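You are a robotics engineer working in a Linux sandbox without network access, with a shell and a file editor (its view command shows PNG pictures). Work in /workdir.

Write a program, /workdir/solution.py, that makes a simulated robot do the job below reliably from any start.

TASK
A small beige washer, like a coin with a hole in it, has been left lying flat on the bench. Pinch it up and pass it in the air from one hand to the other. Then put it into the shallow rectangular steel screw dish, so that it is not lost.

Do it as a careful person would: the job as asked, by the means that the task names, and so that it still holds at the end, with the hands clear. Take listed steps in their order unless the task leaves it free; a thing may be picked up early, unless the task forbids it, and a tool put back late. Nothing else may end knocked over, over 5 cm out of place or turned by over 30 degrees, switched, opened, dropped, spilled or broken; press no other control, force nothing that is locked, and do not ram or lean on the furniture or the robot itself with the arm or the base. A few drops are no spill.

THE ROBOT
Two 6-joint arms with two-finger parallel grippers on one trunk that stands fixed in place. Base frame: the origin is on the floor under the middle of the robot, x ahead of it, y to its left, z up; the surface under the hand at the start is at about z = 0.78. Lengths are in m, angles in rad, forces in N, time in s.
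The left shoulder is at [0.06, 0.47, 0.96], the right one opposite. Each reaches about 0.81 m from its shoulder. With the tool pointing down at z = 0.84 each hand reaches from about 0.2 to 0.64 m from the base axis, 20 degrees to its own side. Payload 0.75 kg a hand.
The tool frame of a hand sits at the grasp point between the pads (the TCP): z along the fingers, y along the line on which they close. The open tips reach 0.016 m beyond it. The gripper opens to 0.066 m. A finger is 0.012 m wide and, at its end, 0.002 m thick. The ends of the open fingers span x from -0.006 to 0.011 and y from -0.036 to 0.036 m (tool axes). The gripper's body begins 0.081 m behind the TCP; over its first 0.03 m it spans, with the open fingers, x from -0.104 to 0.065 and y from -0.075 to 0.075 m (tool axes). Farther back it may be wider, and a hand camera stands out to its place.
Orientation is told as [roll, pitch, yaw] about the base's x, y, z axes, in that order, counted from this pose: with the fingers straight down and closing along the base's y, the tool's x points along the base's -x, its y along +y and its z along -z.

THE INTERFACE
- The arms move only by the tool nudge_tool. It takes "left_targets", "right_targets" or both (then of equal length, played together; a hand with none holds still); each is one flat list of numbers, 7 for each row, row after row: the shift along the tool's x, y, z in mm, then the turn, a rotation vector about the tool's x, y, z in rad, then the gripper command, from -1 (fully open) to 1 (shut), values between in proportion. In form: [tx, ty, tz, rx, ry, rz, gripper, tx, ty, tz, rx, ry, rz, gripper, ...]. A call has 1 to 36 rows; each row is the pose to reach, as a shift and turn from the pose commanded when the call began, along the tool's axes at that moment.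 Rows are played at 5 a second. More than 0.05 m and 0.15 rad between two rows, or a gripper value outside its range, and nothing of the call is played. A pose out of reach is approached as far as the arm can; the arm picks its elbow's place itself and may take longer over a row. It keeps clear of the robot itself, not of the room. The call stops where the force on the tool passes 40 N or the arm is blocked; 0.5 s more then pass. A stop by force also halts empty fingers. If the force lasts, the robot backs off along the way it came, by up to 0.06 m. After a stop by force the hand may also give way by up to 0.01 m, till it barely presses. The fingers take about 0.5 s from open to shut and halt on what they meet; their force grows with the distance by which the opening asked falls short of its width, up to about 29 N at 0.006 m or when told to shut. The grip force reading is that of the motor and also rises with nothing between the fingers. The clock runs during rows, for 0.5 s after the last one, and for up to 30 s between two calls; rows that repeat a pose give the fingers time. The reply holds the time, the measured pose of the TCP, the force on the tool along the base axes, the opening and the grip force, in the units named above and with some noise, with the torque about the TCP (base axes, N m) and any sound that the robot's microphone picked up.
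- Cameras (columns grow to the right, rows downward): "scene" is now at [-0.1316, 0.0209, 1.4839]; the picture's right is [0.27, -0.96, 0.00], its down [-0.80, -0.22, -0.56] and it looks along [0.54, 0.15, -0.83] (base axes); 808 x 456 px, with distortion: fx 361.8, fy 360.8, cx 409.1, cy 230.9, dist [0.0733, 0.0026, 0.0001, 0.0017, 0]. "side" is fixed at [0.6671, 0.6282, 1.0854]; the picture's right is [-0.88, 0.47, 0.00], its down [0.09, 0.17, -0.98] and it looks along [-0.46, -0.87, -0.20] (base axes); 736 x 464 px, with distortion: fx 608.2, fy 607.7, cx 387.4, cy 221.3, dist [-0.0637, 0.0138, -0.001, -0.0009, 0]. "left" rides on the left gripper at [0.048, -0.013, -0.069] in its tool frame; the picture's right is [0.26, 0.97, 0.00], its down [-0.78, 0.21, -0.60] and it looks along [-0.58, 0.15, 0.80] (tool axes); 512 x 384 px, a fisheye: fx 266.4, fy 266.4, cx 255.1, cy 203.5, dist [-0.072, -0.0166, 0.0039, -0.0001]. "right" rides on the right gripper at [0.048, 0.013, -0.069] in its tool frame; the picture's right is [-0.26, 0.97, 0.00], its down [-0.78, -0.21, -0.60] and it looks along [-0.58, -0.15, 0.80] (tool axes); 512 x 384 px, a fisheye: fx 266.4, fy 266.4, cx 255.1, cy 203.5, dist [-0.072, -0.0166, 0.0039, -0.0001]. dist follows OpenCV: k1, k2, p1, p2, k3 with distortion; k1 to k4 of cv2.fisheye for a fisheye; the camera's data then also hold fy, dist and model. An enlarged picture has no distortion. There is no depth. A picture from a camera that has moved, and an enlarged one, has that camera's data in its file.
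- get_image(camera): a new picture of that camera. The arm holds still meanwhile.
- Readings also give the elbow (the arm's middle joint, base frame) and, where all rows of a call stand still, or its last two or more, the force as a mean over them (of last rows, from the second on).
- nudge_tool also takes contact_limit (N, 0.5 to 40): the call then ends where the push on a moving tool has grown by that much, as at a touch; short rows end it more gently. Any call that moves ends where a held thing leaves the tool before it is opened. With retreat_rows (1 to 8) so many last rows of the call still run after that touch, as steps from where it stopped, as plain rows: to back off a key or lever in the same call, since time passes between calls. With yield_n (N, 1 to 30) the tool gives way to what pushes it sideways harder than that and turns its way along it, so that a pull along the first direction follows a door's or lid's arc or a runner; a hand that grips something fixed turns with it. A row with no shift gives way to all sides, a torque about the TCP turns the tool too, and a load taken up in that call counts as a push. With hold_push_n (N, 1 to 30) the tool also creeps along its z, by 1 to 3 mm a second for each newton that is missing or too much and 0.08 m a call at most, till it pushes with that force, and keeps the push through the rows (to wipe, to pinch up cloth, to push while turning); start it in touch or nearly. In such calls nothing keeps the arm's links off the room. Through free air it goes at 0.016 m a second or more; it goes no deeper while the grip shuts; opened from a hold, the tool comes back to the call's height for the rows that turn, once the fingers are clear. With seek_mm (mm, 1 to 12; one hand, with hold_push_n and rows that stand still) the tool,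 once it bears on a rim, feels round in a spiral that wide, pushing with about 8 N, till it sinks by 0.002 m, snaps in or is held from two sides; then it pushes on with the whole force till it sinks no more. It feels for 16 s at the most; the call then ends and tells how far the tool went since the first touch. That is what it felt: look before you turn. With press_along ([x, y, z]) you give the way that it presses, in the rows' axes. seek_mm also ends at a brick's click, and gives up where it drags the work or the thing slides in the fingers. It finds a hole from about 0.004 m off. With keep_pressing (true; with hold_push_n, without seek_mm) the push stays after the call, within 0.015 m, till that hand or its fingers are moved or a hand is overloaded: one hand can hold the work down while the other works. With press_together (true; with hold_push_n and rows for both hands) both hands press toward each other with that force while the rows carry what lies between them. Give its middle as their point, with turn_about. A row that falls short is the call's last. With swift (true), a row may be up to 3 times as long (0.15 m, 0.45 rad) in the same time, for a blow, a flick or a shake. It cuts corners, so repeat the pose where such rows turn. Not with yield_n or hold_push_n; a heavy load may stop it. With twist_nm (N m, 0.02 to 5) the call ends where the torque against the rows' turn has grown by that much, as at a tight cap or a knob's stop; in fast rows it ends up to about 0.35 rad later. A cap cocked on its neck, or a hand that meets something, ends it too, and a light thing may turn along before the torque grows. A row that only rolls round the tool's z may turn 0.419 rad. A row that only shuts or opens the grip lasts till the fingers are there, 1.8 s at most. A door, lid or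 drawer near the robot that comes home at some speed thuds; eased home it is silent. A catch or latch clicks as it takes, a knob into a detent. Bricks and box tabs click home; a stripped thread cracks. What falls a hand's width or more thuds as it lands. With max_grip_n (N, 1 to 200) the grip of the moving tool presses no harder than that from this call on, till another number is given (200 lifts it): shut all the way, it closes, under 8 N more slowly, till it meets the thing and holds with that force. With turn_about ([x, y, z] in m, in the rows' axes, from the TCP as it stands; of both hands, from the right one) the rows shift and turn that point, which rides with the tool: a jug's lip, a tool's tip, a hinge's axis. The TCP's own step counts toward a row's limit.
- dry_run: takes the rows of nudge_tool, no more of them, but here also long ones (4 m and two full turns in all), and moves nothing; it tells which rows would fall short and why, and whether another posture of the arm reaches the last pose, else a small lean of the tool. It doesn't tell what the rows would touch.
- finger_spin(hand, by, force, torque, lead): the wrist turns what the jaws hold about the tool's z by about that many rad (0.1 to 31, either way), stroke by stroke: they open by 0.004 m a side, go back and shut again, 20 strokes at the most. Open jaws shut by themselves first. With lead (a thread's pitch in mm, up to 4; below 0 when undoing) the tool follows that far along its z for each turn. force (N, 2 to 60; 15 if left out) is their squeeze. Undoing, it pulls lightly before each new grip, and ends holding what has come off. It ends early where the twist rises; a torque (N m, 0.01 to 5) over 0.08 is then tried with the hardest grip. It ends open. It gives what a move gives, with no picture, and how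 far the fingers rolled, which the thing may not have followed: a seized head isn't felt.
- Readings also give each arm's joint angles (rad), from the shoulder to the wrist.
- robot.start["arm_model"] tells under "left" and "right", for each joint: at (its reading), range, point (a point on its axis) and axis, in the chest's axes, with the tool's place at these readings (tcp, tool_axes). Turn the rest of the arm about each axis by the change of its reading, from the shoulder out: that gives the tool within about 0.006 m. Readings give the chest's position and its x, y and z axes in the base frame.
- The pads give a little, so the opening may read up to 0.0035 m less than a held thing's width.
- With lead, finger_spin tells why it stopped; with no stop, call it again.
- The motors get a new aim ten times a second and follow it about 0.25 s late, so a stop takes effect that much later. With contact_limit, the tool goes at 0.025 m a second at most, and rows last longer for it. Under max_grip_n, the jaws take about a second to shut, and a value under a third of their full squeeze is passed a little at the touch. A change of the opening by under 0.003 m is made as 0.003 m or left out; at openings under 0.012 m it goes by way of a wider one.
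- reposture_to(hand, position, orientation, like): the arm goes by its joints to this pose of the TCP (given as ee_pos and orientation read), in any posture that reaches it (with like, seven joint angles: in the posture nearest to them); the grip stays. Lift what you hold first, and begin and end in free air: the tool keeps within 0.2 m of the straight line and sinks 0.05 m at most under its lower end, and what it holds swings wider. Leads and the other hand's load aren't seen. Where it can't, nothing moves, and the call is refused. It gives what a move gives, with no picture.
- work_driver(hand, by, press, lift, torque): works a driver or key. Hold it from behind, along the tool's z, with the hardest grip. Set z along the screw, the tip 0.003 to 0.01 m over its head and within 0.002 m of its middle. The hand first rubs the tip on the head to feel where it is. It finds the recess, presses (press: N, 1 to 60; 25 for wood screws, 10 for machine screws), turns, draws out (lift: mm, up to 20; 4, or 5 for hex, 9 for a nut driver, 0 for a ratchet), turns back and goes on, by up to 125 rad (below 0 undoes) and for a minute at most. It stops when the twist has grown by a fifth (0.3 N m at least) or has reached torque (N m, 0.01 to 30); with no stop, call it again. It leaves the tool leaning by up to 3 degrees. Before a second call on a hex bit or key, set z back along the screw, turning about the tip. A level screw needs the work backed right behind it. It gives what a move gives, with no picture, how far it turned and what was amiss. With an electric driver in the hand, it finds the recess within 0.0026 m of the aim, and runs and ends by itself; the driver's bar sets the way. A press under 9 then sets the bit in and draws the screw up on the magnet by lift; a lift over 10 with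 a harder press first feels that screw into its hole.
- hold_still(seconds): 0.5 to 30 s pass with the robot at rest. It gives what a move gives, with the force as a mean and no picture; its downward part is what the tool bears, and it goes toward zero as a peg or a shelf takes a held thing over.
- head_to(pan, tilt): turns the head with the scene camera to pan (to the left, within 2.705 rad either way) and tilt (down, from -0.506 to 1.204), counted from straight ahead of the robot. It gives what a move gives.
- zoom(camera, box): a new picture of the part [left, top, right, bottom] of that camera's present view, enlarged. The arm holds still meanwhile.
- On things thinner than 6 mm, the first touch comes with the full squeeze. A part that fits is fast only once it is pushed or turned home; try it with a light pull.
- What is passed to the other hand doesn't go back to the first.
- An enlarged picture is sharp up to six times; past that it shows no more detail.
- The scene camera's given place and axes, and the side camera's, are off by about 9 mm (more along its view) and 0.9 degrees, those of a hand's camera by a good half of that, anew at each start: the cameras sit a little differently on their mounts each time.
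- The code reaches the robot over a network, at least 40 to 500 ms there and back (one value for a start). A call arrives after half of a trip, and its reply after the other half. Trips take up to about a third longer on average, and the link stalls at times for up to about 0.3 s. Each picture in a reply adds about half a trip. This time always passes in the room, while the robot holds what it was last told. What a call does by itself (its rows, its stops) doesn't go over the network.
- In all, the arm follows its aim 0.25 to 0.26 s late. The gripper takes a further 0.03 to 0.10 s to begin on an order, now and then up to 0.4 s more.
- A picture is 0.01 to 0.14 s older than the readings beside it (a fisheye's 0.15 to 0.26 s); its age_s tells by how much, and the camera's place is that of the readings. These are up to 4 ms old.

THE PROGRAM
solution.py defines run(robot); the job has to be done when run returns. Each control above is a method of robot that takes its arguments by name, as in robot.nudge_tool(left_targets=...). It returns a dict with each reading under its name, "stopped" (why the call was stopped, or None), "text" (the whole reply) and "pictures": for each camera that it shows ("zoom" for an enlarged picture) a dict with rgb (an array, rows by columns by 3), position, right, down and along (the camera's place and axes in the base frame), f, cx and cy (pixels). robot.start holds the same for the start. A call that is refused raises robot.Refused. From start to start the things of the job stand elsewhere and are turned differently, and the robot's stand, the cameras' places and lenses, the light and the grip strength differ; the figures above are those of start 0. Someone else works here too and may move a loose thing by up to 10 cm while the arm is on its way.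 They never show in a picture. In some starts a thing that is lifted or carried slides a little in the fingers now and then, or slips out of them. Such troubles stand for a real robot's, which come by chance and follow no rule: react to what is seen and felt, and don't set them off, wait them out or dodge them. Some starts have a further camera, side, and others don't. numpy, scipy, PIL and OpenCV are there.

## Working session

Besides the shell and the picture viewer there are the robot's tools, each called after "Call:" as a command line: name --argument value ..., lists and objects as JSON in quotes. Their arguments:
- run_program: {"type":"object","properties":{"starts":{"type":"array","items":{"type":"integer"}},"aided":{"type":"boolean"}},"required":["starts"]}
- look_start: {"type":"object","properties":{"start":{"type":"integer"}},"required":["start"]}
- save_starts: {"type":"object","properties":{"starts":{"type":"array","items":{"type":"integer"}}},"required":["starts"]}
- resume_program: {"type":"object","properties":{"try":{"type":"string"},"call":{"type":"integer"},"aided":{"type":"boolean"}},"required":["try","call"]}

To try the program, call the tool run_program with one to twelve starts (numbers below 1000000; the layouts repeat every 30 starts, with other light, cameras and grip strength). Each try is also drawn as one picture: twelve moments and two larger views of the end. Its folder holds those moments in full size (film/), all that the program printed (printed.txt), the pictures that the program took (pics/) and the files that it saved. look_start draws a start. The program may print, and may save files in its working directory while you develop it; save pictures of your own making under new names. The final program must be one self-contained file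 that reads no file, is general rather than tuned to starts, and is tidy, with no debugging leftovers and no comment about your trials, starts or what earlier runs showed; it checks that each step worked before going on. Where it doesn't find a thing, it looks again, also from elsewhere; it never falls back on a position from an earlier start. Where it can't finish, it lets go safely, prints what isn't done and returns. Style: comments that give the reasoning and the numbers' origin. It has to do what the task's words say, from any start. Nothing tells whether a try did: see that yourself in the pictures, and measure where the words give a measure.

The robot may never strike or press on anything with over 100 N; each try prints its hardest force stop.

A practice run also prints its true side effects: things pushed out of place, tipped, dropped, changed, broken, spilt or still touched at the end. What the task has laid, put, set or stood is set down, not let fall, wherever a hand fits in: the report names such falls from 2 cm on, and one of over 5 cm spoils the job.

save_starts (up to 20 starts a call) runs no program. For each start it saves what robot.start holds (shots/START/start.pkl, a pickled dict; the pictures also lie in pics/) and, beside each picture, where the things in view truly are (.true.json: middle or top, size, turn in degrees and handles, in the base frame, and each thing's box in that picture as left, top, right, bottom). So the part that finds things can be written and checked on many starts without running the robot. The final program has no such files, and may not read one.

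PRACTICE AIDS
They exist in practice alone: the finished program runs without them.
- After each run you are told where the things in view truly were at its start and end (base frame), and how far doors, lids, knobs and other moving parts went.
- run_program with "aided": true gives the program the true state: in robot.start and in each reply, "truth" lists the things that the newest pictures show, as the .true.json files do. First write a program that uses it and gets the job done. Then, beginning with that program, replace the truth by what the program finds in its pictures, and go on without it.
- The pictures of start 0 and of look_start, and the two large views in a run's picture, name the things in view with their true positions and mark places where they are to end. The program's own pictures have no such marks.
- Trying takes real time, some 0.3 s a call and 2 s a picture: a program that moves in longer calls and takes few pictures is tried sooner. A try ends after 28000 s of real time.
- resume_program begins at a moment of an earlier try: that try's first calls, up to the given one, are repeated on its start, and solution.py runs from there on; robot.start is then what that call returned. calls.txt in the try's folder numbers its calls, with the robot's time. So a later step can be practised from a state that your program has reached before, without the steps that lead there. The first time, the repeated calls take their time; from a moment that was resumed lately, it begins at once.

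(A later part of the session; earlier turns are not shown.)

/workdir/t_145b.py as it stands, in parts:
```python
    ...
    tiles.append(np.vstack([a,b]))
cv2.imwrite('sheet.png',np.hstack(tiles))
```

Call:
run_program --starts '[147,148,149,150,151,152,153,154,155,156,157,158]'

```text
start 147: the program ran to its end; ended at 154 s after 85 calls; force stops 0; side effects: none; picture: runs/044_start147/film.png
truly, at the start (base frame, m): washer middle [0.32, -0.132, 0.781], turned -12.0 degrees; screw dish top [0.44, 0.0, 0.783], turned -90.0 degrees; fume fan plug middle [0.39, -0.403, 0.88], turned 180.0 degrees; fan rotor middle [0.347, -0.26, 0.885], turned to -0.0 degrees (shut 0.0, open 360.0); fume fan middle [0.35, -0.26, 0.867], turned -90.0 degrees; voltage dial middle [0.506, -0.278, 0.813], turned to 0.0 degrees (shut 0.0, open 270.0); bench power supply plug middle [0.62, -0.403, 0.88], turned 180.0 degrees; fume fan cord middle [0.379, -0.37, 0.802]; bench power supply middle [0.572, -0.26, 0.835], turned -90.0 degrees; bench power supply switch middle [0.514, -0.224, 0.814], turned to -12.0 degrees (shut -12.0, open 12.0); black test lead middle [0.299, 0.189, 0.789]; bench power supply cord middle [0.615, -0.365, 0.801]; battery middle [0.25, 0.012, 0.787], turned -10.0 degrees; screw dish middle [0.44, 0.0, 0.787], turned -90.0 degrees; fume fan switch middle [0.309, -0.215, 0.802], turned to -12.0 degrees (shut -12.0, open 12.0); battery middle [0.25, -0.062, 0.787], turned 5.0 degrees
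truly, at the end (base frame, m): washer middle [0.445, -0.005, 0.785], turned 118.0 degrees; screw dish top [0.44, 0.0, 0.783], turned -90.0 degrees; fan rotor middle [0.347, -0.26, 0.885], turned to -0.0 degrees (shut 0.0, open 360.0); fume fan plug middle [0.39, -0.403, 0.88], turned 180.0 degrees; fume fan middle [0.35, -0.26, 0.867], turned -90.0 degrees; black meter plug middle [0.288, 0.358, 0.812], turned -84.0 degrees; red meter plug middle [0.301, 0.359, 0.812], turned -84.0 degrees; red test lead middle [0.267, 0.319, 0.793]; multimeter dial middle [0.331, 0.388, 0.81], turned to 0.0 degrees (shut 0.0, open 324.0); fume fan switch middle [0.309, -0.215, 0.802], turned to -12.0 degrees (shut -12.0, open 12.0); red test probe middle [0.341, 0.435, 0.81], turned -91.0 degrees; multimeter middle [0.336, 0.389, 0.794], turned -84.0 degrees; black test lead middle [0.299, 0.189, 0.789]; fume fan cord middle [0.379, -0.37, 0.802]; fork terminal middle [0.41, 0.292, 0.785], turned -90.0 degrees; scorched fuse middle [0.271, -0.13, 0.783], turned -60.0 degrees
truly, parts that move: fan rotor turns from 0 (shut) to 360 (open) degrees: -0 at the start, -0 to -0 on the way, -0 at the end; voltage dial turns from 0 (shut) to 270 (open) degrees: 0 at the start, 0 to 0 on the way, 0 at the end; bench power supply switch turns from -12 (shut) to 12 (open) degrees: -12 at the start, -12 to -12 on the way, -12 at the end; fume fan switch turns from -12 (shut) to 12 (open) degrees: -12 at the start, -12 to -12 on the way, -12 at the end; multimeter dial turns from 0 (shut) to 324 (open) degrees: 0 at the start, 0 to 0 on the way, 0 at the end; temperature dial turns from 0 (shut) to 270 (open) degrees: 0 at the start, 0 to 0 on the way, 0 at the end; soldering station switch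 turns from -12 (shut) to 12 (open) degrees: -12 at the start, -12 to -12 on the way, -12 at the end
Setback: the washer is no longer where it was.
The washer was passed from hand to hand and lies in the dish.

start 148: the program ran to its end; ended at 135 s after 75 calls; force stops 0; side effects: none; picture: runs/044_start148/film.png
truly, at the start (base frame, m): washer middle [0.349, -0.137, 0.781], turned 75.0 degrees; screw dish top [0.49, -0.05, 0.783], turned -90.0 degrees; fume fan plug middle [0.44, -0.453, 0.88], turned 180.0 degrees; fan rotor middle [0.397, -0.31, 0.885], turned to -0.0 degrees (shut 0.0, open 360.0); fume fan middle [0.4, -0.31, 0.867], turned -90.0 degrees; battery middle [0.3, -0.038, 0.787], turned -10.0 degrees; black test lead middle [0.349, 0.139, 0.789]; fume fan cord middle [0.429, -0.42, 0.802]; voltage dial middle [0.556, -0.328, 0.813], turned to 0.0 degrees (shut 0.0, open 270.0); battery middle [0.3, -0.112, 0.787], turned 5.0 degrees; screw dish middle [0.49, -0.05, 0.787], turned -90.0 degrees; bench power supply plug middle [0.67, -0.453, 0.88], turned 180.0 degrees; bench power supply switch middle [0.564, -0.274, 0.814], turned to -12.0 degrees (shut -12.0, open 12.0); bench power supply middle [0.622, -0.31, 0.835], turned -90.0 degrees; fume fan switch middle [0.359, -0.265, 0.802], turned to -12.0 degrees (shut -12.0, open 12.0); scorched fuse middle [0.321, -0.18, 0.783], turned -60.0 degrees
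truly, at the end (base frame, m): washer middle [0.492, -0.058, 0.785], turned 59.0 degrees; screw dish top [0.49, -0.05, 0.783], turned -90.0 degrees; fan rotor middle [0.397, -0.31, 0.885], turned to -0.0 degrees (shut 0.0, open 360.0); black meter plug middle [0.338, 0.308, 0.812], turned -84.0 degrees; fume fan middle [0.4, -0.31, 0.867], turned -90.0 degrees; red meter plug middle [0.351, 0.309, 0.812], turned -84.0 degrees; red test lead middle [0.317, 0.269, 0.793]; fume fan switch middle [0.359, -0.265, 0.802], turned to -12.0 degrees (shut -12.0, open 12.0); fume fan plug middle [0.44, -0.453, 0.88], turned 180.0 degrees; multimeter dial middle [0.381, 0.338, 0.81], turned to 0.0 degrees (shut 0.0, open 324.0); red test probe middle [0.391, 0.385, 0.81], turned -91.0 degrees; multimeter middle [0.386, 0.339, 0.794], turned -84.0 degrees; scorched fuse middle [0.321, -0.18, 0.783], turned -60.0 degrees; fume fan cord middle [0.429, -0.42, 0.802]; black test lead middle [0.349, 0.139, 0.789]; battery middle [0.3, -0.112, 0.787], turned 5.0 degrees
truly, parts that move: fan rotor turns from 0 (shut) to 360 (open) degrees: -0 at the start, -0 to -0 on the way, -0 at the end; voltage dial turns from 0 (shut) to 270 (open) degrees: 0 at the start, 0 to 0 on the way, 0 at the end; bench power supply switch turns from -12 (shut) to 12 (open) degrees: -12 at the start, -12 to -12 on the way, -12 at the end; fume fan switch turns from -12 (shut) to 12 (open) degrees: -12 at the start, -12 to -12 on the way, -12 at the end; multimeter dial turns from 0 (shut) to 324 (open) degrees: 0 at the start, 0 to 0 on the way, 0 at the end; soldering station switch turns from -12 (shut) to 12 (open) degrees: -12 at the start, -12 to -12 on the way, -12 at the end
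The washer was passed from hand to hand and lies in the dish.

start 149: the program ran to its end; ended at 179 s after 84 calls; force stops 0; side effects: none; picture: runs/044_start149/film.png
truly, at the start (base frame, m): washer middle [0.407, -0.094, 0.781], turned 12.0 degrees; screw dish top [0.49, 0.0, 0.783], turned -90.0 degrees; battery middle [0.3, 0.012, 0.787], turned -10.0 degrees; black test lead middle [0.349, 0.189, 0.789]; battery middle [0.3, -0.062, 0.787], turned 5.0 degrees; screw dish middle [0.49, 0.0, 0.787], turned -90.0 degrees; fan rotor middle [0.397, -0.26, 0.885], turned to -0.0 degrees (shut 0.0, open 360.0); scorched fuse middle [0.321, -0.13, 0.783], turned -60.0 degrees; fume fan middle [0.4, -0.26, 0.867], turned -90.0 degrees; red test lead middle [0.317, 0.319, 0.793]; black test probe middle [0.511, 0.26, 0.785], turned -148.0 degrees; fork terminal middle [0.46, 0.292, 0.785], turned -90.0 degrees; fume fan switch middle [0.359, -0.215, 0.802], turned to -12.0 degrees (shut -12.0, open 12.0); black meter plug middle [0.338, 0.358, 0.812], turned -84.0 degrees; red meter plug middle [0.351, 0.359, 0.812], turned -84.0 degrees; pliers middle [0.607, 0.135, 0.788], turned -98.0 degrees
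truly, at the end (base frame, m): washer middle [0.491, -0.011, 0.785], turned -89.0 degrees; screw dish top [0.49, 0.0, 0.783], turned -90.0 degrees; fan rotor middle [0.397, -0.26, 0.885], turned to -0.0 degrees (shut 0.0, open 360.0); black meter plug middle [0.338, 0.358, 0.812], turned -84.0 degrees; red meter plug middle [0.351, 0.359, 0.812], turned -84.0 degrees; fume fan middle [0.4, -0.26, 0.867], turned -90.0 degrees; fume fan plug middle [0.44, -0.403, 0.88], turned 180.0 degrees; red test lead middle [0.317, 0.319, 0.793]; multimeter dial middle [0.381, 0.388, 0.81], turned to 0.0 degrees (shut 0.0, open 324.0); fume fan switch middle [0.359, -0.215, 0.802], turned to -12.0 degrees (shut -12.0, open 12.0); red test probe middle [0.391, 0.435, 0.81], turned -91.0 degrees; multimeter middle [0.386, 0.389, 0.794], turned -84.0 degrees; black test lead middle [0.349, 0.189, 0.789]; fume fan cord middle [0.429, -0.37, 0.802]; scorched fuse middle [0.321, -0.13, 0.783], turned -60.0 degrees; fork terminal middle [0.46, 0.292, 0.785], turned -90.0 degrees
truly, parts that move: fan rotor turns from 0 (shut) to 360 (open) degrees: -0 at the start, -0 to -0 on the way, -0 at the end; fume fan switch turns from -12 (shut) to 12 (open) degrees: -12 at the start, -12 to -12 on the way, -12 at the end; multimeter dial turns from 0 (shut) to 324 (open) degrees: 0 at the start, 0 to 0 on the way, 0 at the end; bench power supply switch turns from -12 (shut) to 12 (open) degrees: -12 at the start, -12 to -12 on the way, -12 at the end; voltage dial turns from 0 (shut) to 270 (open) degrees: 0 at the start, 0 to 0 on the way, 0 at the end; soldering station switch turns from -12 (shut) to 12 (open) degrees: -12 at the start, -12 to -12 on the way, -12 at the end; temperature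 dial turns from 0 (shut) to 270 (open) degrees: 0 at the start, 0 to 0 on the way, 0 at the end
Setback: the washer is no longer where it was.
The washer was passed from hand to hand and lies in the dish.

start 150: the program ran to its end; ended at 167 s after 89 calls; force stops 0; side effects: none; picture: runs/044_start150/film.png
truly, at the start (base frame, m): washer middle [0.36, 0.011, 0.781], turned 112.0 degrees; screw dish top [0.49, 0.0, 0.783], turned -90.0 degrees; fan rotor middle [0.397, -0.26, 0.885], turned to -0.0 degrees (shut 0.0, open 360.0); fume fan middle [0.4, -0.26, 0.867], turned -90.0 degrees; fume fan switch middle [0.359, -0.215, 0.802], turned to -12.0 degrees (shut -12.0, open 12.0); scorched fuse middle [0.321, -0.13, 0.783], turned -60.0 degrees; fume fan plug middle [0.44, -0.403, 0.88], turned 180.0 degrees; battery middle [0.3, -0.062, 0.787], turned 5.0 degrees; bench power supply switch middle [0.564, -0.224, 0.814], turned to -12.0 degrees (shut -12.0, open 12.0); fume fan cord middle [0.429, -0.37, 0.802]; voltage dial middle [0.556, -0.278, 0.813], turned to 0.0 degrees (shut 0.0, open 270.0); battery middle [0.3, 0.012, 0.787], turned -10.0 degrees; black test lead middle [0.349, 0.189, 0.789]; bench power supply middle [0.622, -0.26, 0.835], turned -90.0 degrees; screw dish middle [0.49, 0.0, 0.787], turned -90.0 degrees; red test lead middle [0.317, 0.319, 0.793]
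truly, at the end (base frame, m): washer middle [0.488, 0.012, 0.785], turned 84.0 degrees; screw dish top [0.49, 0.001, 0.783], turned -90.0 degrees; fan rotor middle [0.397, -0.26, 0.885], turned to -0.0 degrees (shut 0.0, open 360.0); fume fan plug middle [0.44, -0.403, 0.88], turned 180.0 degrees; fume fan middle [0.4, -0.26, 0.867], turned -90.0 degrees; black meter plug middle [0.338, 0.358, 0.812], turned -84.0 degrees; red meter plug middle [0.351, 0.359, 0.812], turned -84.0 degrees; red test lead middle [0.317, 0.319, 0.793]; fume fan switch middle [0.359, -0.215, 0.802], turned to -12.0 degrees (shut -12.0, open 12.0); multimeter dial middle [0.381, 0.388, 0.81], turned to 0.0 degrees (shut 0.0, open 324.0); red test probe middle [0.391, 0.435, 0.81], turned -91.0 degrees; black test lead middle [0.349, 0.189, 0.789]; multimeter middle [0.386, 0.389, 0.794], turned -84.0 degrees; fume fan cord middle [0.429, -0.37, 0.802]; scorched fuse middle [0.321, -0.13, 0.783], turned -60.0 degrees; fork terminal middle [0.46, 0.292, 0.785], turned -90.0 degrees
truly, parts that move: fan rotor turns from 0 (shut) to 360 (open) degrees: -0 at the start, -0 to -0 on the way, -0 at the end; fume fan switch turns from -12 (shut) to 12 (open) degrees: -12 at the start, -12 to -12 on the way, -12 at the end; bench power supply switch turns from -12 (shut) to 12 (open) degrees: -12 at the start, -12 to -12 on the way, -12 at the end; voltage dial turns from 0 (shut) to 270 (open) degrees: 0 at the start, 0 to 0 on the way, 0 at the end; multimeter dial turns from 0 (shut) to 324 (open) degrees: 0 at the start, 0 to 0 on the way, 0 at the end; soldering station switch turns from -12 (shut) to 12 (open) degrees: -12 at the start, -12 to -12 on the way, -12 at the end
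Setback: the washer is no longer where it was.
The washer was passed from hand to hand and lies in the dish.

start 151: the program ran to its end; ended at 380 s after 197 calls; force stops 0; side effects: floor washer was dropped, not set down; picture: runs/044_start151/film.png
truly, at the start (base frame, m): washer middle [0.385, -0.109, 0.781], turned -84.0 degrees; screw dish top [0.49, 0.0, 0.783], turned -90.0 degrees; fan rotor middle [0.397, -0.26, 0.885], turned to -0.0 degrees (shut 0.0, open 360.0); fume fan middle [0.4, -0.26, 0.867], turned -90.0 degrees; black test lead middle [0.349, 0.189, 0.789]; fume fan switch middle [0.359, -0.215, 0.802], turned to -12.0 degrees (shut -12.0, open 12.0); fume fan plug middle [0.44, -0.403, 0.88], turned -180.0 degrees; battery middle [0.3, 0.012, 0.787], turned -10.0 degrees; battery middle [0.3, -0.062, 0.787], turned 5.0 degrees; fume fan cord middle [0.429, -0.37, 0.802]; scorched fuse middle [0.321, -0.13, 0.783], turned -60.0 degrees; screw dish middle [0.49, 0.0, 0.787], turned -90.0 degrees; voltage dial middle [0.556, -0.278, 0.813], turned to 0.0 degrees (shut 0.0, open 270.0); bench power supply switch middle [0.564, -0.224, 0.814], turned to -12.0 degrees (shut -12.0, open 12.0); red test lead middle [0.317, 0.319, 0.793]; black test probe middle [0.511, 0.26, 0.785], turned -148.0 degrees
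truly, at the end (base frame, m): washer middle [0.501, 0.006, 0.785], turned -31.0 degrees; screw dish top [0.492, -0.002, 0.783], turned -90.0 degrees; fan rotor middle [0.397, -0.26, 0.885], turned to -0.0 degrees (shut 0.0, open 360.0); fume fan plug middle [0.44, -0.403, 0.88], turned -180.0 degrees; black meter plug middle [0.338, 0.358, 0.812], turned -84.0 degrees; fume fan middle [0.4, -0.26, 0.867], turned -90.0 degrees; red meter plug middle [0.351, 0.359, 0.812], turned -84.0 degrees; red test lead middle [0.317, 0.319, 0.793]; fume fan switch middle [0.359, -0.215, 0.802], turned to -12.0 degrees (shut -12.0, open 12.0); multimeter dial middle [0.381, 0.388, 0.81], turned to 0.0 degrees (shut 0.0, open 324.0); black test lead middle [0.349, 0.189, 0.789]; red test probe middle [0.391, 0.435, 0.81], turned -91.0 degrees; multimeter middle [0.386, 0.389, 0.794], turned -84.0 degrees; fume fan cord middle [0.429, -0.37, 0.802]; scorched fuse middle [0.321, -0.13, 0.783], turned -60.0 degrees; fork terminal middle [0.46, 0.292, 0.785], turned -90.0 degrees
truly, parts that move: fan rotor turns from 0 (shut) to 360 (open) degrees: -0 at the start, -0 to -0 on the way, -0 at the end; fume fan switch turns from -12 (shut) to 12 (open) degrees: -12 at the start, -12 to -12 on the way, -12 at the end; voltage dial turns from 0 (shut) to 270 (open) degrees: 0 at the start, 0 to 0 on the way, 0 at the end; bench power supply switch turns from -12 (shut) to 12 (open) degrees: -12 at the start, -12 to -12 on the way, -12 at the end; multimeter dial turns from 0 (shut) to 324 (open) degrees: 0 at the start, 0 to 0 on the way, 0 at the end; soldering station switch turns from -12 (shut) to 12 (open) degrees: -12 at the start, -12 to -12 on the way, -12 at the end
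Setback: the right arm didn't finish its move (stopped in row 36 (right hand): the held thing left the tool; the commanded pose is now the measured one).
Setback: the right arm didn't finish its move (stopped in row 6 (right hand): the held thing left the tool; the commanded pose is now the measured one).
Setback: the right arm didn't finish its move (stopped in row 35 (right hand): the held thing left the tool; the commanded pose is now the measured one).
Setback: the right arm didn't finish its move (stopped in row 23 (right hand): the held thing left the tool; the commanded pose is now the measured one).
The washer was passed from hand to hand and lies in the dish.

start 152: the program ran to its end; ended at 153 s after 75 calls; force stops 0; side effects: none; picture: runs/044_start152/film.png
truly, at the start (base frame, m): washer middle [0.379, 0.011, 0.781], turned -48.0 degrees; screw dish top [0.49, 0.0, 0.783], turned -90.0 degrees; fan rotor middle [0.397, -0.26, 0.885], turned to -0.0 degrees (shut 0.0, open 360.0); fume fan middle [0.4, -0.26, 0.867], turned -90.0 degrees; black test lead middle [0.349, 0.189, 0.789]; fume fan switch middle [0.359, -0.215, 0.802], turned to -12.0 degrees (shut -12.0, open 12.0); scorched fuse middle [0.321, -0.13, 0.783], turned -60.0 degrees; battery middle [0.3, -0.062, 0.787], turned 5.0 degrees; battery middle [0.3, 0.012, 0.787], turned -10.0 degrees; red test lead middle [0.317, 0.319, 0.793]; black meter plug middle [0.338, 0.358, 0.812], turned -84.0 degrees; red meter plug middle [0.351, 0.359, 0.812], turned -84.0 degrees; fork terminal middle [0.46, 0.292, 0.785], turned -90.0 degrees; fume fan plug middle [0.44, -0.403, 0.88], turned -180.0 degrees; black test probe middle [0.511, 0.26, 0.785], turned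 -148.0 degrees; multimeter dial middle [0.381, 0.388, 0.81], turned to 0.0 degrees (shut 0.0, open 324.0)
truly, at the end (base frame, m): washer middle [0.496, 0.004, 0.785], turned -28.0 degrees; screw dish top [0.491, -0.002, 0.783], turned -90.0 degrees; fan rotor middle [0.397, -0.26, 0.885], turned to -0.0 degrees (shut 0.0, open 360.0); black meter plug middle [0.338, 0.358, 0.812], turned -84.0 degrees; red meter plug middle [0.351, 0.359, 0.812], turned -84.0 degrees; red test lead middle [0.317, 0.319, 0.793]; fume fan middle [0.4, -0.26, 0.867], turned -90.0 degrees; fume fan plug middle [0.44, -0.403, 0.88], turned -180.0 degrees; multimeter dial middle [0.381, 0.388, 0.81], turned to 0.0 degrees (shut 0.0, open 324.0); fume fan switch middle [0.359, -0.215, 0.802], turned to -12.0 degrees (shut -12.0, open 12.0); red test probe middle [0.391, 0.435, 0.81], turned -91.0 degrees; black test lead middle [0.349, 0.189, 0.789]; multimeter middle [0.386, 0.389, 0.794], turned -84.0 degrees; fume fan cord middle [0.429, -0.37, 0.802]; fork terminal middle [0.46, 0.292, 0.785], turned -90.0 degrees; scorched fuse middle [0.321, -0.13, 0.783], turned -60.0 degrees
truly, parts that move: fan rotor turns from 0 (shut) to 360 (open) degrees: -0 at the start, -0 to -0 on the way, -0 at the end; fume fan switch turns from -12 (shut) to 12 (open) degrees: -12 at the start, -12 to -12 on the way, -12 at the end; multimeter dial turns from 0 (shut) to 324 (open) degrees: 0 at the start, 0 to 0 on the way, 0 at the end; bench power supply switch turns from -12 (shut) to 12 (open) degrees: -12 at the start, -12 to -12 on the way, -12 at the end; voltage dial turns from 0 (shut) to 270 (open) degrees: 0 at the start, 0 to 0 on the way, 0 at the end; soldering station switch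 turns from -12 (shut) to 12 (open) degrees: -12 at the start, -12 to -12 on the way, -12 at the end; temperature dial turns from 0 (shut) to 270 (open) degrees: 0 at the start, 0 to 0 on the way, 0 at the end
The washer was passed from hand to hand and lies in the dish.

start 153: the program ran to its end; ended at 190 s after 99 calls; force stops 0; side effects: none; picture: runs/044_start153/film.png
truly, at the start (base frame, m): washer middle [0.354, -0.065, 0.781], turned 173.0 degrees; screw dish top [0.49, 0.0, 0.783], turned -90.0 degrees; fan rotor middle [0.397, -0.26, 0.885], turned to -0.0 degrees (shut 0.0, open 360.0); fume fan middle [0.4, -0.26, 0.867], turned -90.0 degrees; black test lead middle [0.349, 0.189, 0.789]; battery middle [0.3, 0.012, 0.787], turned -10.0 degrees; fume fan switch middle [0.359, -0.215, 0.802], turned to -12.0 degrees (shut -12.0, open 12.0); fume fan plug middle [0.44, -0.403, 0.88], turned -180.0 degrees; battery middle [0.3, -0.062, 0.787], turned 5.0 degrees; screw dish middle [0.49, 0.0, 0.787], turned -90.0 degrees; scorched fuse middle [0.321, -0.13, 0.783], turned -60.0 degrees; fume fan cord middle [0.429, -0.37, 0.802]; red test lead middle [0.317, 0.319, 0.793]; black test probe middle [0.511, 0.26, 0.785], turned -148.0 degrees; bench power supply switch middle [0.564, -0.224, 0.814], turned to -12.0 degrees (shut -12.0, open 12.0); voltage dial middle [0.556, -0.278, 0.813], turned to 0.0 degrees (shut 0.0, open 270.0)
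truly, at the end (base frame, m): washer middle [0.493, -0.012, 0.785], turned -43.0 degrees; screw dish top [0.489, -0.001, 0.783], turned -90.0 degrees; fan rotor middle [0.397, -0.26, 0.885], turned to -0.0 degrees (shut 0.0, open 360.0); black meter plug middle [0.338, 0.358, 0.812], turned -84.0 degrees; fume fan middle [0.4, -0.26, 0.867], turned -90.0 degrees; fume fan plug middle [0.44, -0.403, 0.88], turned -180.0 degrees; red meter plug middle [0.351, 0.359, 0.812], turned -84.0 degrees; red test lead middle [0.317, 0.319, 0.793]; fume fan switch middle [0.359, -0.215, 0.802], turned to -12.0 degrees (shut -12.0, open 12.0); multimeter dial middle [0.381, 0.388, 0.81], turned to 0.0 degrees (shut 0.0, open 324.0); red test probe middle [0.391, 0.435, 0.81], turned -91.0 degrees; multimeter middle [0.386, 0.389, 0.794], turned -84.0 degrees; black test lead middle [0.349, 0.189, 0.789]; fume fan cord middle [0.429, -0.37, 0.802]; scorched fuse middle [0.321, -0.13, 0.783], turned -60.0 degrees; fork terminal middle [0.46, 0.292, 0.785], turned -90.0 degrees
truly, parts that move: fan rotor turns from 0 (shut) to 360 (open) degrees: -0 at the start, -0 to -0 on the way, -0 at the end; fume fan switch turns from -12 (shut) to 12 (open) degrees: -12 at the start, -12 to -12 on the way, -12 at the end; bench power supply switch turns from -12 (shut) to 12 (open) degrees: -12 at the start, -12 to -12 on the way, -12 at the end; voltage dial turns from 0 (shut) to 270 (open) degrees: 0 at the start, 0 to 0 on the way, 0 at the end; multimeter dial turns from 0 (shut) to 324 (open) degrees: 0 at the start, 0 to 0 on the way, 0 at the end; soldering station switch turns from -12 (shut) to 12 (open) degrees: -12 at the start, -12 to -12 on the way, -12 at the end; temperature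 dial turns from 0 (shut) to 270 (open) degrees: 0 at the start, 0 to 0 on the way, 0 at the end
Setback: the washer is no longer where it was.
The washer was passed from hand to hand and lies in the dish.

start 154: the program ran to its end; ended at 170 s after 74 calls; force stops 0; side effects: none; picture: runs/044_start154/film.png
truly, at the start (base frame, m): washer middle [0.349, 0.01, 0.781], turned 24.0 degrees; screw dish top [0.54, -0.05, 0.783], turned -90.0 degrees; fan rotor middle [0.447, -0.31, 0.885], turned to -0.0 degrees (shut 0.0, open 360.0); scorched fuse middle [0.371, -0.18, 0.783], turned -60.0 degrees; fume fan switch middle [0.409, -0.265, 0.802], turned to -12.0 degrees (shut -12.0, open 12.0); fume fan middle [0.45, -0.31, 0.867], turned -90.0 degrees; battery middle [0.35, -0.112, 0.787], turned 5.0 degrees; black test lead middle [0.399, 0.139, 0.789]; battery middle [0.35, -0.038, 0.787], turned -10.0 degrees; red test lead middle [0.367, 0.269, 0.793]; black meter plug middle [0.388, 0.308, 0.812], turned -84.0 degrees; red meter plug middle [0.401, 0.309, 0.812], turned -84.0 degrees; screw dish middle [0.54, -0.05, 0.787], turned -90.0 degrees; fume fan plug middle [0.49, -0.453, 0.88], turned -180.0 degrees; bench power supply switch middle [0.614, -0.274, 0.814], turned to -12.0 degrees (shut -12.0, open 12.0); multimeter dial middle [0.431, 0.338, 0.81], turned to 0.0 degrees (shut 0.0, open 324.0)
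truly, at the end (base frame, m): washer middle [0.549, -0.047, 0.785], turned -92.0 degrees; screw dish top [0.54, -0.05, 0.783], turned -90.0 degrees; fan rotor middle [0.447, -0.31, 0.885], turned to -0.0 degrees (shut 0.0, open 360.0); black meter plug middle [0.388, 0.308, 0.812], turned -84.0 degrees; red meter plug middle [0.401, 0.309, 0.812], turned -84.0 degrees; red test lead middle [0.367, 0.269, 0.793]; fume fan middle [0.45, -0.31, 0.867], turned -90.0 degrees; fume fan switch middle [0.409, -0.265, 0.802], turned to -12.0 degrees (shut -12.0, open 12.0); multimeter dial middle [0.431, 0.338, 0.81], turned to 0.0 degrees (shut 0.0, open 324.0); red test probe middle [0.441, 0.385, 0.81], turned -91.0 degrees; fume fan plug middle [0.49, -0.453, 0.88], turned -180.0 degrees; multimeter middle [0.436, 0.339, 0.794], turned -84.0 degrees; scorched fuse middle [0.371, -0.18, 0.783], turned -60.0 degrees; black test lead middle [0.399, 0.139, 0.789]; battery middle [0.35, -0.112, 0.787], turned 5.0 degrees; fume fan cord middle [0.479, -0.42, 0.802]
truly, parts that move: fan rotor turns from 0 (shut) to 360 (open) degrees: -0 at the start, -0 to -0 on the way, -0 at the end; fume fan switch turns from -12 (shut) to 12 (open) degrees: -12 at the start, -12 to -12 on the way, -12 at the end; bench power supply switch turns from -12 (shut) to 12 (open) degrees: -12 at the start, -12 to -12 on the way, -12 at the end; multimeter dial turns from 0 (shut) to 324 (open) degrees: 0 at the start, 0 to 0 on the way, 0 at the end; soldering station switch turns from -12 (shut) to 12 (open) degrees: -12 at the start, -12 to -12 on the way, -12 at the end; voltage dial turns from 0 (shut) to 270 (open) degrees: 0 at the start, 0 to 0 on the way, 0 at the end
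The washer was passed from hand to hand and lies in the dish.

start 155: the program ran to its end; ended at 192 s after 102 calls; force stops 0; side effects: none; picture: runs/044_start155/film.png
truly, at the start (base frame, m): washer middle [0.468, -0.11, 0.781], turned 157.0 degrees; screw dish top [0.49, 0.0, 0.783], turned -90.0 degrees; fan rotor middle [0.397, -0.26, 0.885], turned to -0.0 degrees (shut 0.0, open 360.0); fume fan middle [0.4, -0.26, 0.867], turned -90.0 degrees; battery middle [0.3, 0.012, 0.787], turned -10.0 degrees; black test lead middle [0.349, 0.189, 0.789]; fume fan switch middle [0.359, -0.215, 0.802], turned to -12.0 degrees (shut -12.0, open 12.0); scorched fuse middle [0.321, -0.13, 0.783], turned -60.0 degrees; battery middle [0.3, -0.062, 0.787], turned 5.0 degrees; fume fan plug middle [0.44, -0.403, 0.88], turned 180.0 degrees; red test lead middle [0.317, 0.319, 0.793]; screw dish middle [0.49, 0.0, 0.787], turned -90.0 degrees; black meter plug middle [0.338, 0.358, 0.812], turned -84.0 degrees; red meter plug middle [0.351, 0.359, 0.812], turned -84.0 degrees; fume fan cord middle [0.429, -0.37, 0.802]; bench power supply switch middle [0.564, -0.224, 0.814], turned to -12.0 degrees (shut -12.0, open 12.0)
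truly, at the end (base frame, m): washer middle [0.492, -0.004, 0.785], turned -180.0 degrees; screw dish top [0.49, 0.0, 0.783], turned -90.0 degrees; fan rotor middle [0.397, -0.26, 0.885], turned to -0.0 degrees (shut 0.0, open 360.0); fume fan middle [0.4, -0.26, 0.867], turned -90.0 degrees; black meter plug middle [0.338, 0.358, 0.812], turned -84.0 degrees; fume fan plug middle [0.44, -0.403, 0.88], turned 180.0 degrees; red meter plug middle [0.351, 0.359, 0.812], turned -84.0 degrees; red test lead middle [0.317, 0.319, 0.793]; fume fan switch middle [0.359, -0.215, 0.802], turned to -12.0 degrees (shut -12.0, open 12.0); multimeter dial middle [0.381, 0.388, 0.81], turned to 0.0 degrees (shut 0.0, open 324.0); black test lead middle [0.349, 0.189, 0.789]; red test probe middle [0.391, 0.435, 0.81], turned -91.0 degrees; multimeter middle [0.386, 0.389, 0.794], turned -84.0 degrees; fume fan cord middle [0.429, -0.37, 0.802]; scorched fuse middle [0.321, -0.13, 0.783], turned -60.0 degrees; fork terminal middle [0.46, 0.292, 0.785], turned -90.0 degrees
truly, parts that move: fan rotor turns from 0 (shut) to 360 (open) degrees: -0 at the start, -0 to -0 on the way, -0 at the end; fume fan switch turns from -12 (shut) to 12 (open) degrees: -12 at the start, -12 to -12 on the way, -12 at the end; bench power supply switch turns from -12 (shut) to 12 (open) degrees: -12 at the start, -12 to -12 on the way, -12 at the end; multimeter dial turns from 0 (shut) to 324 (open) degrees: 0 at the start, 0 to 0 on the way, 0 at the end; voltage dial turns from 0 (shut) to 270 (open) degrees: 0 at the start, 0 to 0 on the way, 0 at the end; temperature dial turns from 0 (shut) to 270 (open) degrees: 0 at the start, 0 to 0 on the way, 0 at the end; soldering station switch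 turns from -12 (shut) to 12 (open) degrees: -12 at the start, -12 to -12 on the way, -12 at the end
Setback: the right arm didn't finish its move (stopped in row 14 (right hand): the held thing left the tool; the commanded pose is now the measured one).
The washer was passed from hand to hand and lies in the dish.

start 156: the program ran to its end; ended at 164 s after 75 calls; force stops 0; side effects: none; picture: runs/044_start156/film.png
truly, at the start (base frame, m): washer middle [0.419, 0.043, 0.781], turned -45.0 degrees; screw dish top [0.49, 0.0, 0.783], turned -90.0 degrees; black test lead middle [0.349, 0.189, 0.789]; black test probe middle [0.511, 0.26, 0.785], turned -148.0 degrees; fork terminal middle [0.46, 0.292, 0.785], turned -90.0 degrees; battery middle [0.3, 0.012, 0.787], turned -10.0 degrees; red test lead middle [0.317, 0.319, 0.793]; red meter plug middle [0.351, 0.359, 0.812], turned -84.0 degrees; black meter plug middle [0.338, 0.358, 0.812], turned -84.0 degrees; screw dish middle [0.49, 0.0, 0.787], turned -90.0 degrees; fan rotor middle [0.397, -0.26, 0.885], turned to -0.0 degrees (shut 0.0, open 360.0); pliers middle [0.607, 0.135, 0.788], turned -98.0 degrees; multimeter dial middle [0.381, 0.388, 0.81], turned to 0.0 degrees (shut 0.0, open 324.0); battery middle [0.3, -0.062, 0.787], turned 5.0 degrees; scorched fuse middle [0.321, -0.13, 0.783], turned -60.0 degrees; multimeter middle [0.386, 0.389, 0.794], turned -84.0 degrees
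truly, at the end (base frame, m): washer middle [0.498, 0.014, 0.785], turned -91.0 degrees; screw dish top [0.49, 0.001, 0.783], turned -90.0 degrees; fan rotor middle [0.397, -0.26, 0.885], turned to -0.0 degrees (shut 0.0, open 360.0); fume fan plug middle [0.44, -0.403, 0.88], turned -180.0 degrees; fume fan middle [0.4, -0.26, 0.867], turned -90.0 degrees; black meter plug middle [0.338, 0.358, 0.812], turned -84.0 degrees; red meter plug middle [0.351, 0.359, 0.812], turned -84.0 degrees; red test lead middle [0.317, 0.319, 0.793]; fume fan switch middle [0.359, -0.215, 0.802], turned to -12.0 degrees (shut -12.0, open 12.0); multimeter dial middle [0.381, 0.388, 0.81], turned to 0.0 degrees (shut 0.0, open 324.0); red test probe middle [0.391, 0.435, 0.81], turned -91.0 degrees; multimeter middle [0.386, 0.389, 0.794], turned -84.0 degrees; black test lead middle [0.349, 0.189, 0.789]; fume fan cord middle [0.429, -0.37, 0.802]; scorched fuse middle [0.321, -0.13, 0.783], turned -60.0 degrees; fork terminal middle [0.46, 0.292, 0.785], turned -90.0 degrees
truly, parts that move: fan rotor turns from 0 (shut) to 360 (open) degrees: -0 at the start, -0 to -0 on the way, -0 at the end; multimeter dial turns from 0 (shut) to 324 (open) degrees: 0 at the start, 0 to 0 on the way, 0 at the end; fume fan switch turns from -12 (shut) to 12 (open) degrees: -12 at the start, -12 to -12 on the way, -12 at the end; bench power supply switch turns from -12 (shut) to 12 (open) degrees: -12 at the start, -12 to -12 on the way, -12 at the end; soldering station switch turns from -12 (shut) to 12 (open) degrees: -12 at the start, -12 to -12 on the way, -12 at the end; voltage dial turns from 0 (shut) to 270 (open) degrees: 0 at the start, 0 to 0 on the way, 0 at the end
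The washer was passed from hand to hand and lies in the dish.

start 157: the program ran to its end; ended at 155 s after 76 calls; force stops 0; side effects: none; picture: runs/044_start157/film.png
truly, at the start (base frame, m): washer middle [0.415, -0.041, 0.781], turned -82.0 degrees; screw dish top [0.49, 0.0, 0.783], turned -90.0 degrees; black test lead middle [0.349, 0.189, 0.789]; battery middle [0.3, 0.012, 0.787], turned -10.0 degrees; fan rotor middle [0.397, -0.26, 0.885], turned to -0.0 degrees (shut 0.0, open 360.0); fume fan middle [0.4, -0.26, 0.867], turned -90.0 degrees; battery middle [0.3, -0.062, 0.787], turned 5.0 degrees; fume fan switch middle [0.359, -0.215, 0.802], turned to -12.0 degrees (shut -12.0, open 12.0); scorched fuse middle [0.321, -0.13, 0.783], turned -60.0 degrees; screw dish middle [0.49, 0.0, 0.787], turned -90.0 degrees; red test lead middle [0.317, 0.319, 0.793]; black test probe middle [0.511, 0.26, 0.785], turned -148.0 degrees; black meter plug middle [0.338, 0.358, 0.812], turned -84.0 degrees; fork terminal middle [0.46, 0.292, 0.785], turned -90.0 degrees; red meter plug middle [0.351, 0.359, 0.812], turned -84.0 degrees; multimeter dial middle [0.381, 0.388, 0.81], turned to 0.0 degrees (shut 0.0, open 324.0)
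truly, at the end (base frame, m): washer middle [0.498, -0.011, 0.785], turned 176.0 degrees; screw dish top [0.49, 0.0, 0.783], turned -90.0 degrees; fan rotor middle [0.397, -0.26, 0.885], turned to -0.0 degrees (shut 0.0, open 360.0); black meter plug middle [0.338, 0.358, 0.812], turned -84.0 degrees; red meter plug middle [0.351, 0.359, 0.812], turned -84.0 degrees; fume fan middle [0.4, -0.26, 0.867], turned -90.0 degrees; fume fan plug middle [0.44, -0.403, 0.88], turned 180.0 degrees; red test lead middle [0.317, 0.319, 0.793]; multimeter dial middle [0.381, 0.388, 0.81], turned to 0.0 degrees (shut 0.0, open 324.0); fume fan switch middle [0.359, -0.215, 0.802], turned to -12.0 degrees (shut -12.0, open 12.0); red test probe middle [0.391, 0.435, 0.81], turned -91.0 degrees; multimeter middle [0.386, 0.389, 0.794], turned -84.0 degrees; black test lead middle [0.349, 0.189, 0.789]; fume fan cord middle [0.429, -0.37, 0.802]; scorched fuse middle [0.321, -0.13, 0.783], turned -60.0 degrees; fork terminal middle [0.46, 0.292, 0.785], turned -90.0 degrees
truly, parts that move: fan rotor turns from 0 (shut) to 360 (open) degrees: -0 at the start, -0 to -0 on the way, -0 at the end; fume fan switch turns from -12 (shut) to 12 (open) degrees: -12 at the start, -12 to -12 on the way, -12 at the end; multimeter dial turns from 0 (shut) to 324 (open) degrees: 0 at the start, 0 to 0 on the way, 0 at the end; bench power supply switch turns from -12 (shut) to 12 (open) degrees: -12 at the start, -12 to -12 on the way, -12 at the end; voltage dial turns from 0 (shut) to 270 (open) degrees: 0 at the start, 0 to 0 on the way, 0 at the end; soldering station switch turns from -12 (shut) to 12 (open) degrees: -12 at the start, -12 to -12 on the way, -12 at the end
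The washer was passed from hand to hand and lies in the dish.

start 158: the program ran to its end; ended at 144 s after 75 calls; force stops 0; side effects: none; picture: runs/044_start158/film.png
truly, at the start (base frame, m): washer middle [0.398, 0.063, 0.781], turned -97.0 degrees; screw dish top [0.49, 0.05, 0.783], turned -90.0 degrees; fan rotor middle [0.397, -0.21, 0.885], turned to -0.0 degrees (shut 0.0, open 360.0); scorched fuse middle [0.321, -0.08, 0.783], turned -60.0 degrees; fume fan middle [0.4, -0.21, 0.867], turned -90.0 degrees; fume fan switch middle [0.359, -0.165, 0.802], turned to -12.0 degrees (shut -12.0, open 12.0); battery middle [0.3, -0.012, 0.787], turned 5.0 degrees; battery middle [0.3, 0.062, 0.787], turned -10.0 degrees; screw dish middle [0.49, 0.05, 0.787], turned -90.0 degrees; black test lead middle [0.349, 0.239, 0.789]; bench power supply switch middle [0.564, -0.174, 0.814], turned to -12.0 degrees (shut -12.0, open 12.0); fume fan plug middle [0.44, -0.353, 0.88], turned 180.0 degrees; voltage dial middle [0.556, -0.228, 0.813], turned to 0.0 degrees (shut 0.0, open 270.0); fume fan cord middle [0.429, -0.32, 0.802]; red test lead middle [0.317, 0.369, 0.793]; black meter plug middle [0.338, 0.408, 0.812], turned -84.0 degrees
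truly, at the end (base frame, m): washer middle [0.5, 0.047, 0.785], turned -56.0 degrees; screw dish top [0.491, 0.05, 0.783], turned -90.0 degrees; fan rotor middle [0.397, -0.21, 0.885], turned to -0.0 degrees (shut 0.0, open 360.0); fume fan plug middle [0.44, -0.353, 0.88], turned 180.0 degrees; black meter plug middle [0.338, 0.408, 0.812], turned -84.0 degrees; red meter plug middle [0.351, 0.409, 0.812], turned -84.0 degrees; red test lead middle [0.317, 0.369, 0.793]; fume fan middle [0.4, -0.21, 0.867], turned -90.0 degrees; black test lead middle [0.349, 0.239, 0.789]; multimeter dial middle [0.381, 0.438, 0.81], turned to 0.0 degrees (shut 0.0, open 324.0); fume fan switch middle [0.359, -0.165, 0.802], turned to -12.0 degrees (shut -12.0, open 12.0); multimeter middle [0.386, 0.439, 0.794], turned -84.0 degrees; fume fan cord middle [0.429, -0.32, 0.802]; red test probe middle [0.391, 0.485, 0.81], turned -91.0 degrees; fork terminal middle [0.46, 0.342, 0.785], turned -90.0 degrees; battery middle [0.3, 0.062, 0.787], turned -10.0 degrees
truly, parts that move: fan rotor turns from 0 (shut) to 360 (open) degrees: -0 at the start, -0 to -0 on the way, -0 at the end; fume fan switch turns from -12 (shut) to 12 (open) degrees: -12 at the start, -12 to -12 on the way, -12 at the end; bench power supply switch turns from -12 (shut) to 12 (open) degrees: -12 at the start, -12 to -12 on the way, -12 at the end; voltage dial turns from 0 (shut) to 270 (open) degrees: 0 at the start, 0 to 0 on the way, 0 at the end; multimeter dial turns from 0 (shut) to 324 (open) degrees: 0 at the start, 0 to 0 on the way, 0 at the end; soldering station switch turns from -12 (shut) to 12 (open) degrees: -12 at the start, -12 to -12 on the way, -12 at the end; temperature dial turns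 from 0 (shut) to 270 (open) degrees: 0 at the start, 0 to 0 on the way, 0 at the end
The washer was passed from hand to hand and lies in the dish.
```

```bash
cd /workdir && R=runs/044_start151; ls $R; ls $R/pics | grep png | tr '\n' ' '; echo; awk '{printf "%s:%s:%s ", $1,$2,substr($4,1,4)}' $R/calls.txt; echo; cat $R/printed.txt | cut -c1-200
```

```text
calls.txt
film
film.png
pics
printed.txt
solution.py
000_left.png 000_right.png 000_scene.png 000_side.png 005_scene.png 006_zoom.png 010_zoom.png 014_zoom.png 016_zoom.png 021_zoom.png 024_zoom.png 028_zoom.png 030_zoom.png 032_zoom.png 037_zoom.png 045_zoom.png 053_scene.png 054_zoom.png 058_zoom.png 060_zoom.png 062_zoom.png 070_zoom.png 077_zoom.png 088_scene.png 089_zoom.png 093_zoom.png 095_zoom.png 097_zoom.png 101_zoom.png 108_zoom.png 116_scene.png 117_zoom.png 121_zoom.png 123_zoom.png 125_zoom.png 132_zoom.png 138_zoom.png 147_scene.png 148_zoom.png 151_zoom.png 154_zoom.png 156_zoom.png 161_zoom.png 163_zoom.png 167_zoom.png 169_zoom.png 174_zoom.png 177_zoom.png 179_zoom.png 185_zoom.png 189_zoom.png 192_zoom.png 195_zoom.png 197_zoom.png 199_zoom.png 201_zoom.png 206_zoom.png 212_zoom.png 215_right.png 216_zoom.png 219_right.png 225_right.png 228_right.png 229_zoom.png 
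1:3.0:nudg 2:5.6:nudg 3:6.9:head 4:7.0:get_ 5:7.1:zoom 6:12.1:nudg 7:13.5:nudg 8:13.5:zoom 9:16.9:nudg 10:18.1:nudg 11:18.2:zoom 12:20.2:nudg 13:20.2:zoom 14:23.8:nudg 15:26.7:nudg 16:28.1:nudg 17:28.2:zoom 18:30.6:nudg 19:30.7:zoom 20:32.7:nudg 21:35.7:nudg 22:35.7:zoom 23:38.1:nudg 24:38.2:zoom 25:40.0:nudg 26:40.0:zoom 27:41.9:nudg 28:43.5:nudg 29:45.2:nudg 30:45.3:zoom 31:47.0:nudg 32:48.3:nudg 33:49.5:nudg 34:50.9:nudg 35:53.6:nudg 36:53.7:zoom 37:64.6:nudg 38:65.4:repo 39:66.2:repo 40:72.9:nudg 41:74.0:head 42:74.0:get_ 43:74.1:zoom 44:78.3:nudg 45:85.4:nudg 46:85.4:zoom 47:88.3:nudg 48:88.4:zoom 49:90.1:nudg 50:90.1:zoom 51:92.1:nudg 52:93.7:nudg 53:95.2:nudg 54:96.8:nudg 55:98.4:nudg 56:98.4:zoom 57:100.2:nudg 58:101.4:nudg 59:102.8:nudg 60:104.3:nudg 61:106.9:nudg 62:107.0:zoom 63:112.1:nudg 64:115.3:nudg 65:116.2:repo 66:117.0:repo 67:118.5:nudg 68:125.4:nudg 69:126.5:head 70:126.5:get_ 71:126.6:zoom 72:131.2:nudg 73:138.1:nudg 74:138.2:zoom 75:141.4:nudg 76:141.4:zoom 77:143.3:nudg 78:143.4:zoom 79:145.3:nudg 80:147.0:nudg 81:147.1:zoom 82:148.7:nudg 83:150.1:nudg 84:151.4:nudg 85:152.8:nudg 86:155.4:nudg 87:155.4:zoom 88:160.3:nudg 89:168.9:nudg 90:169.8:repo 91:170.6:repo 92:173.7:nudg 93:174.7:head 94:174.8:get_ 95:174.9:zoom 96:179.0:nudg 97:187.0:nudg 98:187.1:zoom 99:189.5:nudg 100:189.5:zoom 101:191.4:nudg 102:191.5:zoom 103:193.3:nudg 104:194.9:nudg 105:196.5:nudg 106:198.1:nudg 107:199.7:nudg 108:199.7:zoom 109:201.3:nudg 110:202.7:nudg 111:204.1:nudg 112:205.4:nudg 113:208.0:nudg 114:208.1:zoom 115:220.4:nudg 116:225.9:nudg 117:226.7:repo 118:227.5:repo 119:233.4:nudg 120:234.5:head 121:234.6:get_ 122:234.7:zoom 123:238.4:nudg 124:245.7:nudg 125:245.7:zoom 126:249.0:nudg 127:249.0:zoom 128:250.9:nudg 129:250.9:zoom 130:253.0:nudg 131:254.6:nudg 132:256.2:nudg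 133:258.1:nudg 134:258.2:zoom 135:260.3:nudg 136:260.4:zoom 137:262.5:nudg 138:264.9:nudg 139:264.9:zoom 140:267.0:nudg 141:267.1:zoom 142:269.0:nudg 143:270.6:nudg 144:272.2:nudg 145:274.9:nudg 146:275.0:zoom 147:277.5:nudg 148:277.6:zoom 149:280.9:nudg 150:280.9:zoom 151:282.6:nudg 152:283.8:nudg 153:285.2:nudg 154:286.6:nudg 155:289.3:nudg 156:289.4:zoom 157:301.0:nudg 158:307.0:nudg 159:307.1:zoom 160:308.8:nudg 161:316.6:nudg 162:316.7:zoom 163:320.2:nudg 164:320.3:zoom 165:322.4:nudg 166:322.4:zoom 167:324.4:nudg 168:324.4:zoom 169:326.1:nudg 170:326.2:zoom 171:327.7:nudg 172:328.9:nudg 173:330.1:nudg 174:331.4:nudg 175:331.5:zoom 176:333.3:nudg 177:335.7:nudg 178:342.1:nudg 179:347.6:nudg 180:347.6:zoom 181:356.6:nudg 182:358.3:nudg 183:358.4:get_ 184:359.6:zoom 185:362.2:nudg 186:362.3:get_ 187:364.4:nudg 188:365.6:nudg 189:367.2:nudg 190:368.8:nudg 191:369.7:nudg 192:369.8:get_ 193:372.4:nudg 194:374.7:nudg 195:374.8:get_ 196:375.1:zoom 197:379.6:nudg 
Setback: the right arm didn't finish its move (stopped in row 36 (right hand): the held thing left the tool; the commanded pose is now the measured one).
Setback: the right arm didn't finish its move (stopped in row 6 (right hand): the held thing left the tool; the commanded pose is now the measured one).
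Setback: the right arm didn't finish its move (stopped in row 35 (right hand): the held thing left the tool; the commanded pose is now the measured one).
Setback: the right arm didn't finish its move (stopped in row 23 (right hand): the held thing left the tool; the commanded pose is now the measured one).
The washer was passed from hand to hand and lies in the dish.
```

View /workdir/runs/044_start151/film.png

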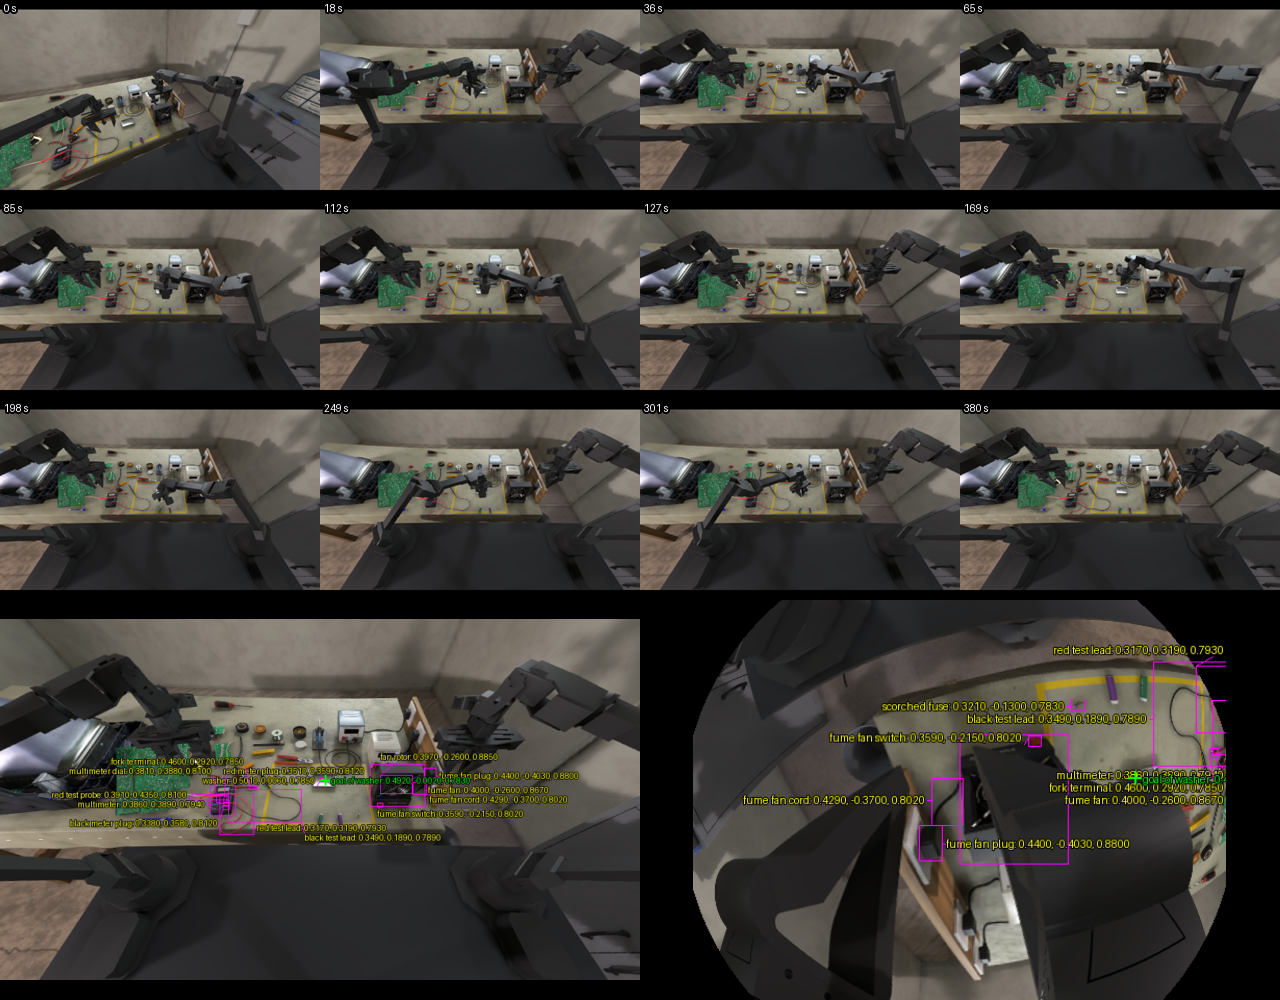

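```bash
cd /workdir && python3 - <<'EOF'
import cv2,numpy as np
P='runs/044_start151/pics/'
def t(n,crop=None,W=300,H=230):
    im=cv2.imread(P+n+'_zoom.png')
    if crop: h,w=im.shape[:2]; im=im[int(crop[0]*h):int(crop[1]*h),int(crop[2]*w):int(crop[3]*w)]
    s=min(W/im.shape[1],H/im.shape[0]); im=cv2.resize(im,None,fx=s,fy=s,interpolation=cv2.INTER_AREA); c=np.zeros((H,W,3),np.uint8); c[:im.shape[0],:im.shape[1]]=im[:H,:W]
    cv2.putText(c,n,(3,16),0,0.55,(0,255,255),1); return c
C=(0.15,0.85,0.25,0.9)
T=[t('006',C),t('037'),t('045'),t('054',C),t('070'),t('077'),t('089',C),t('101'),t('108'),t('117',C),t('132'),t('138'),t('148',C),t('185'),t('189'),t('216')]
cv2.imwrite('sheet.png',np.vstack([np.hstack(T[i:i+4]) for i in range(0,16,4)]))
EOF
```

```text
(no output)
```

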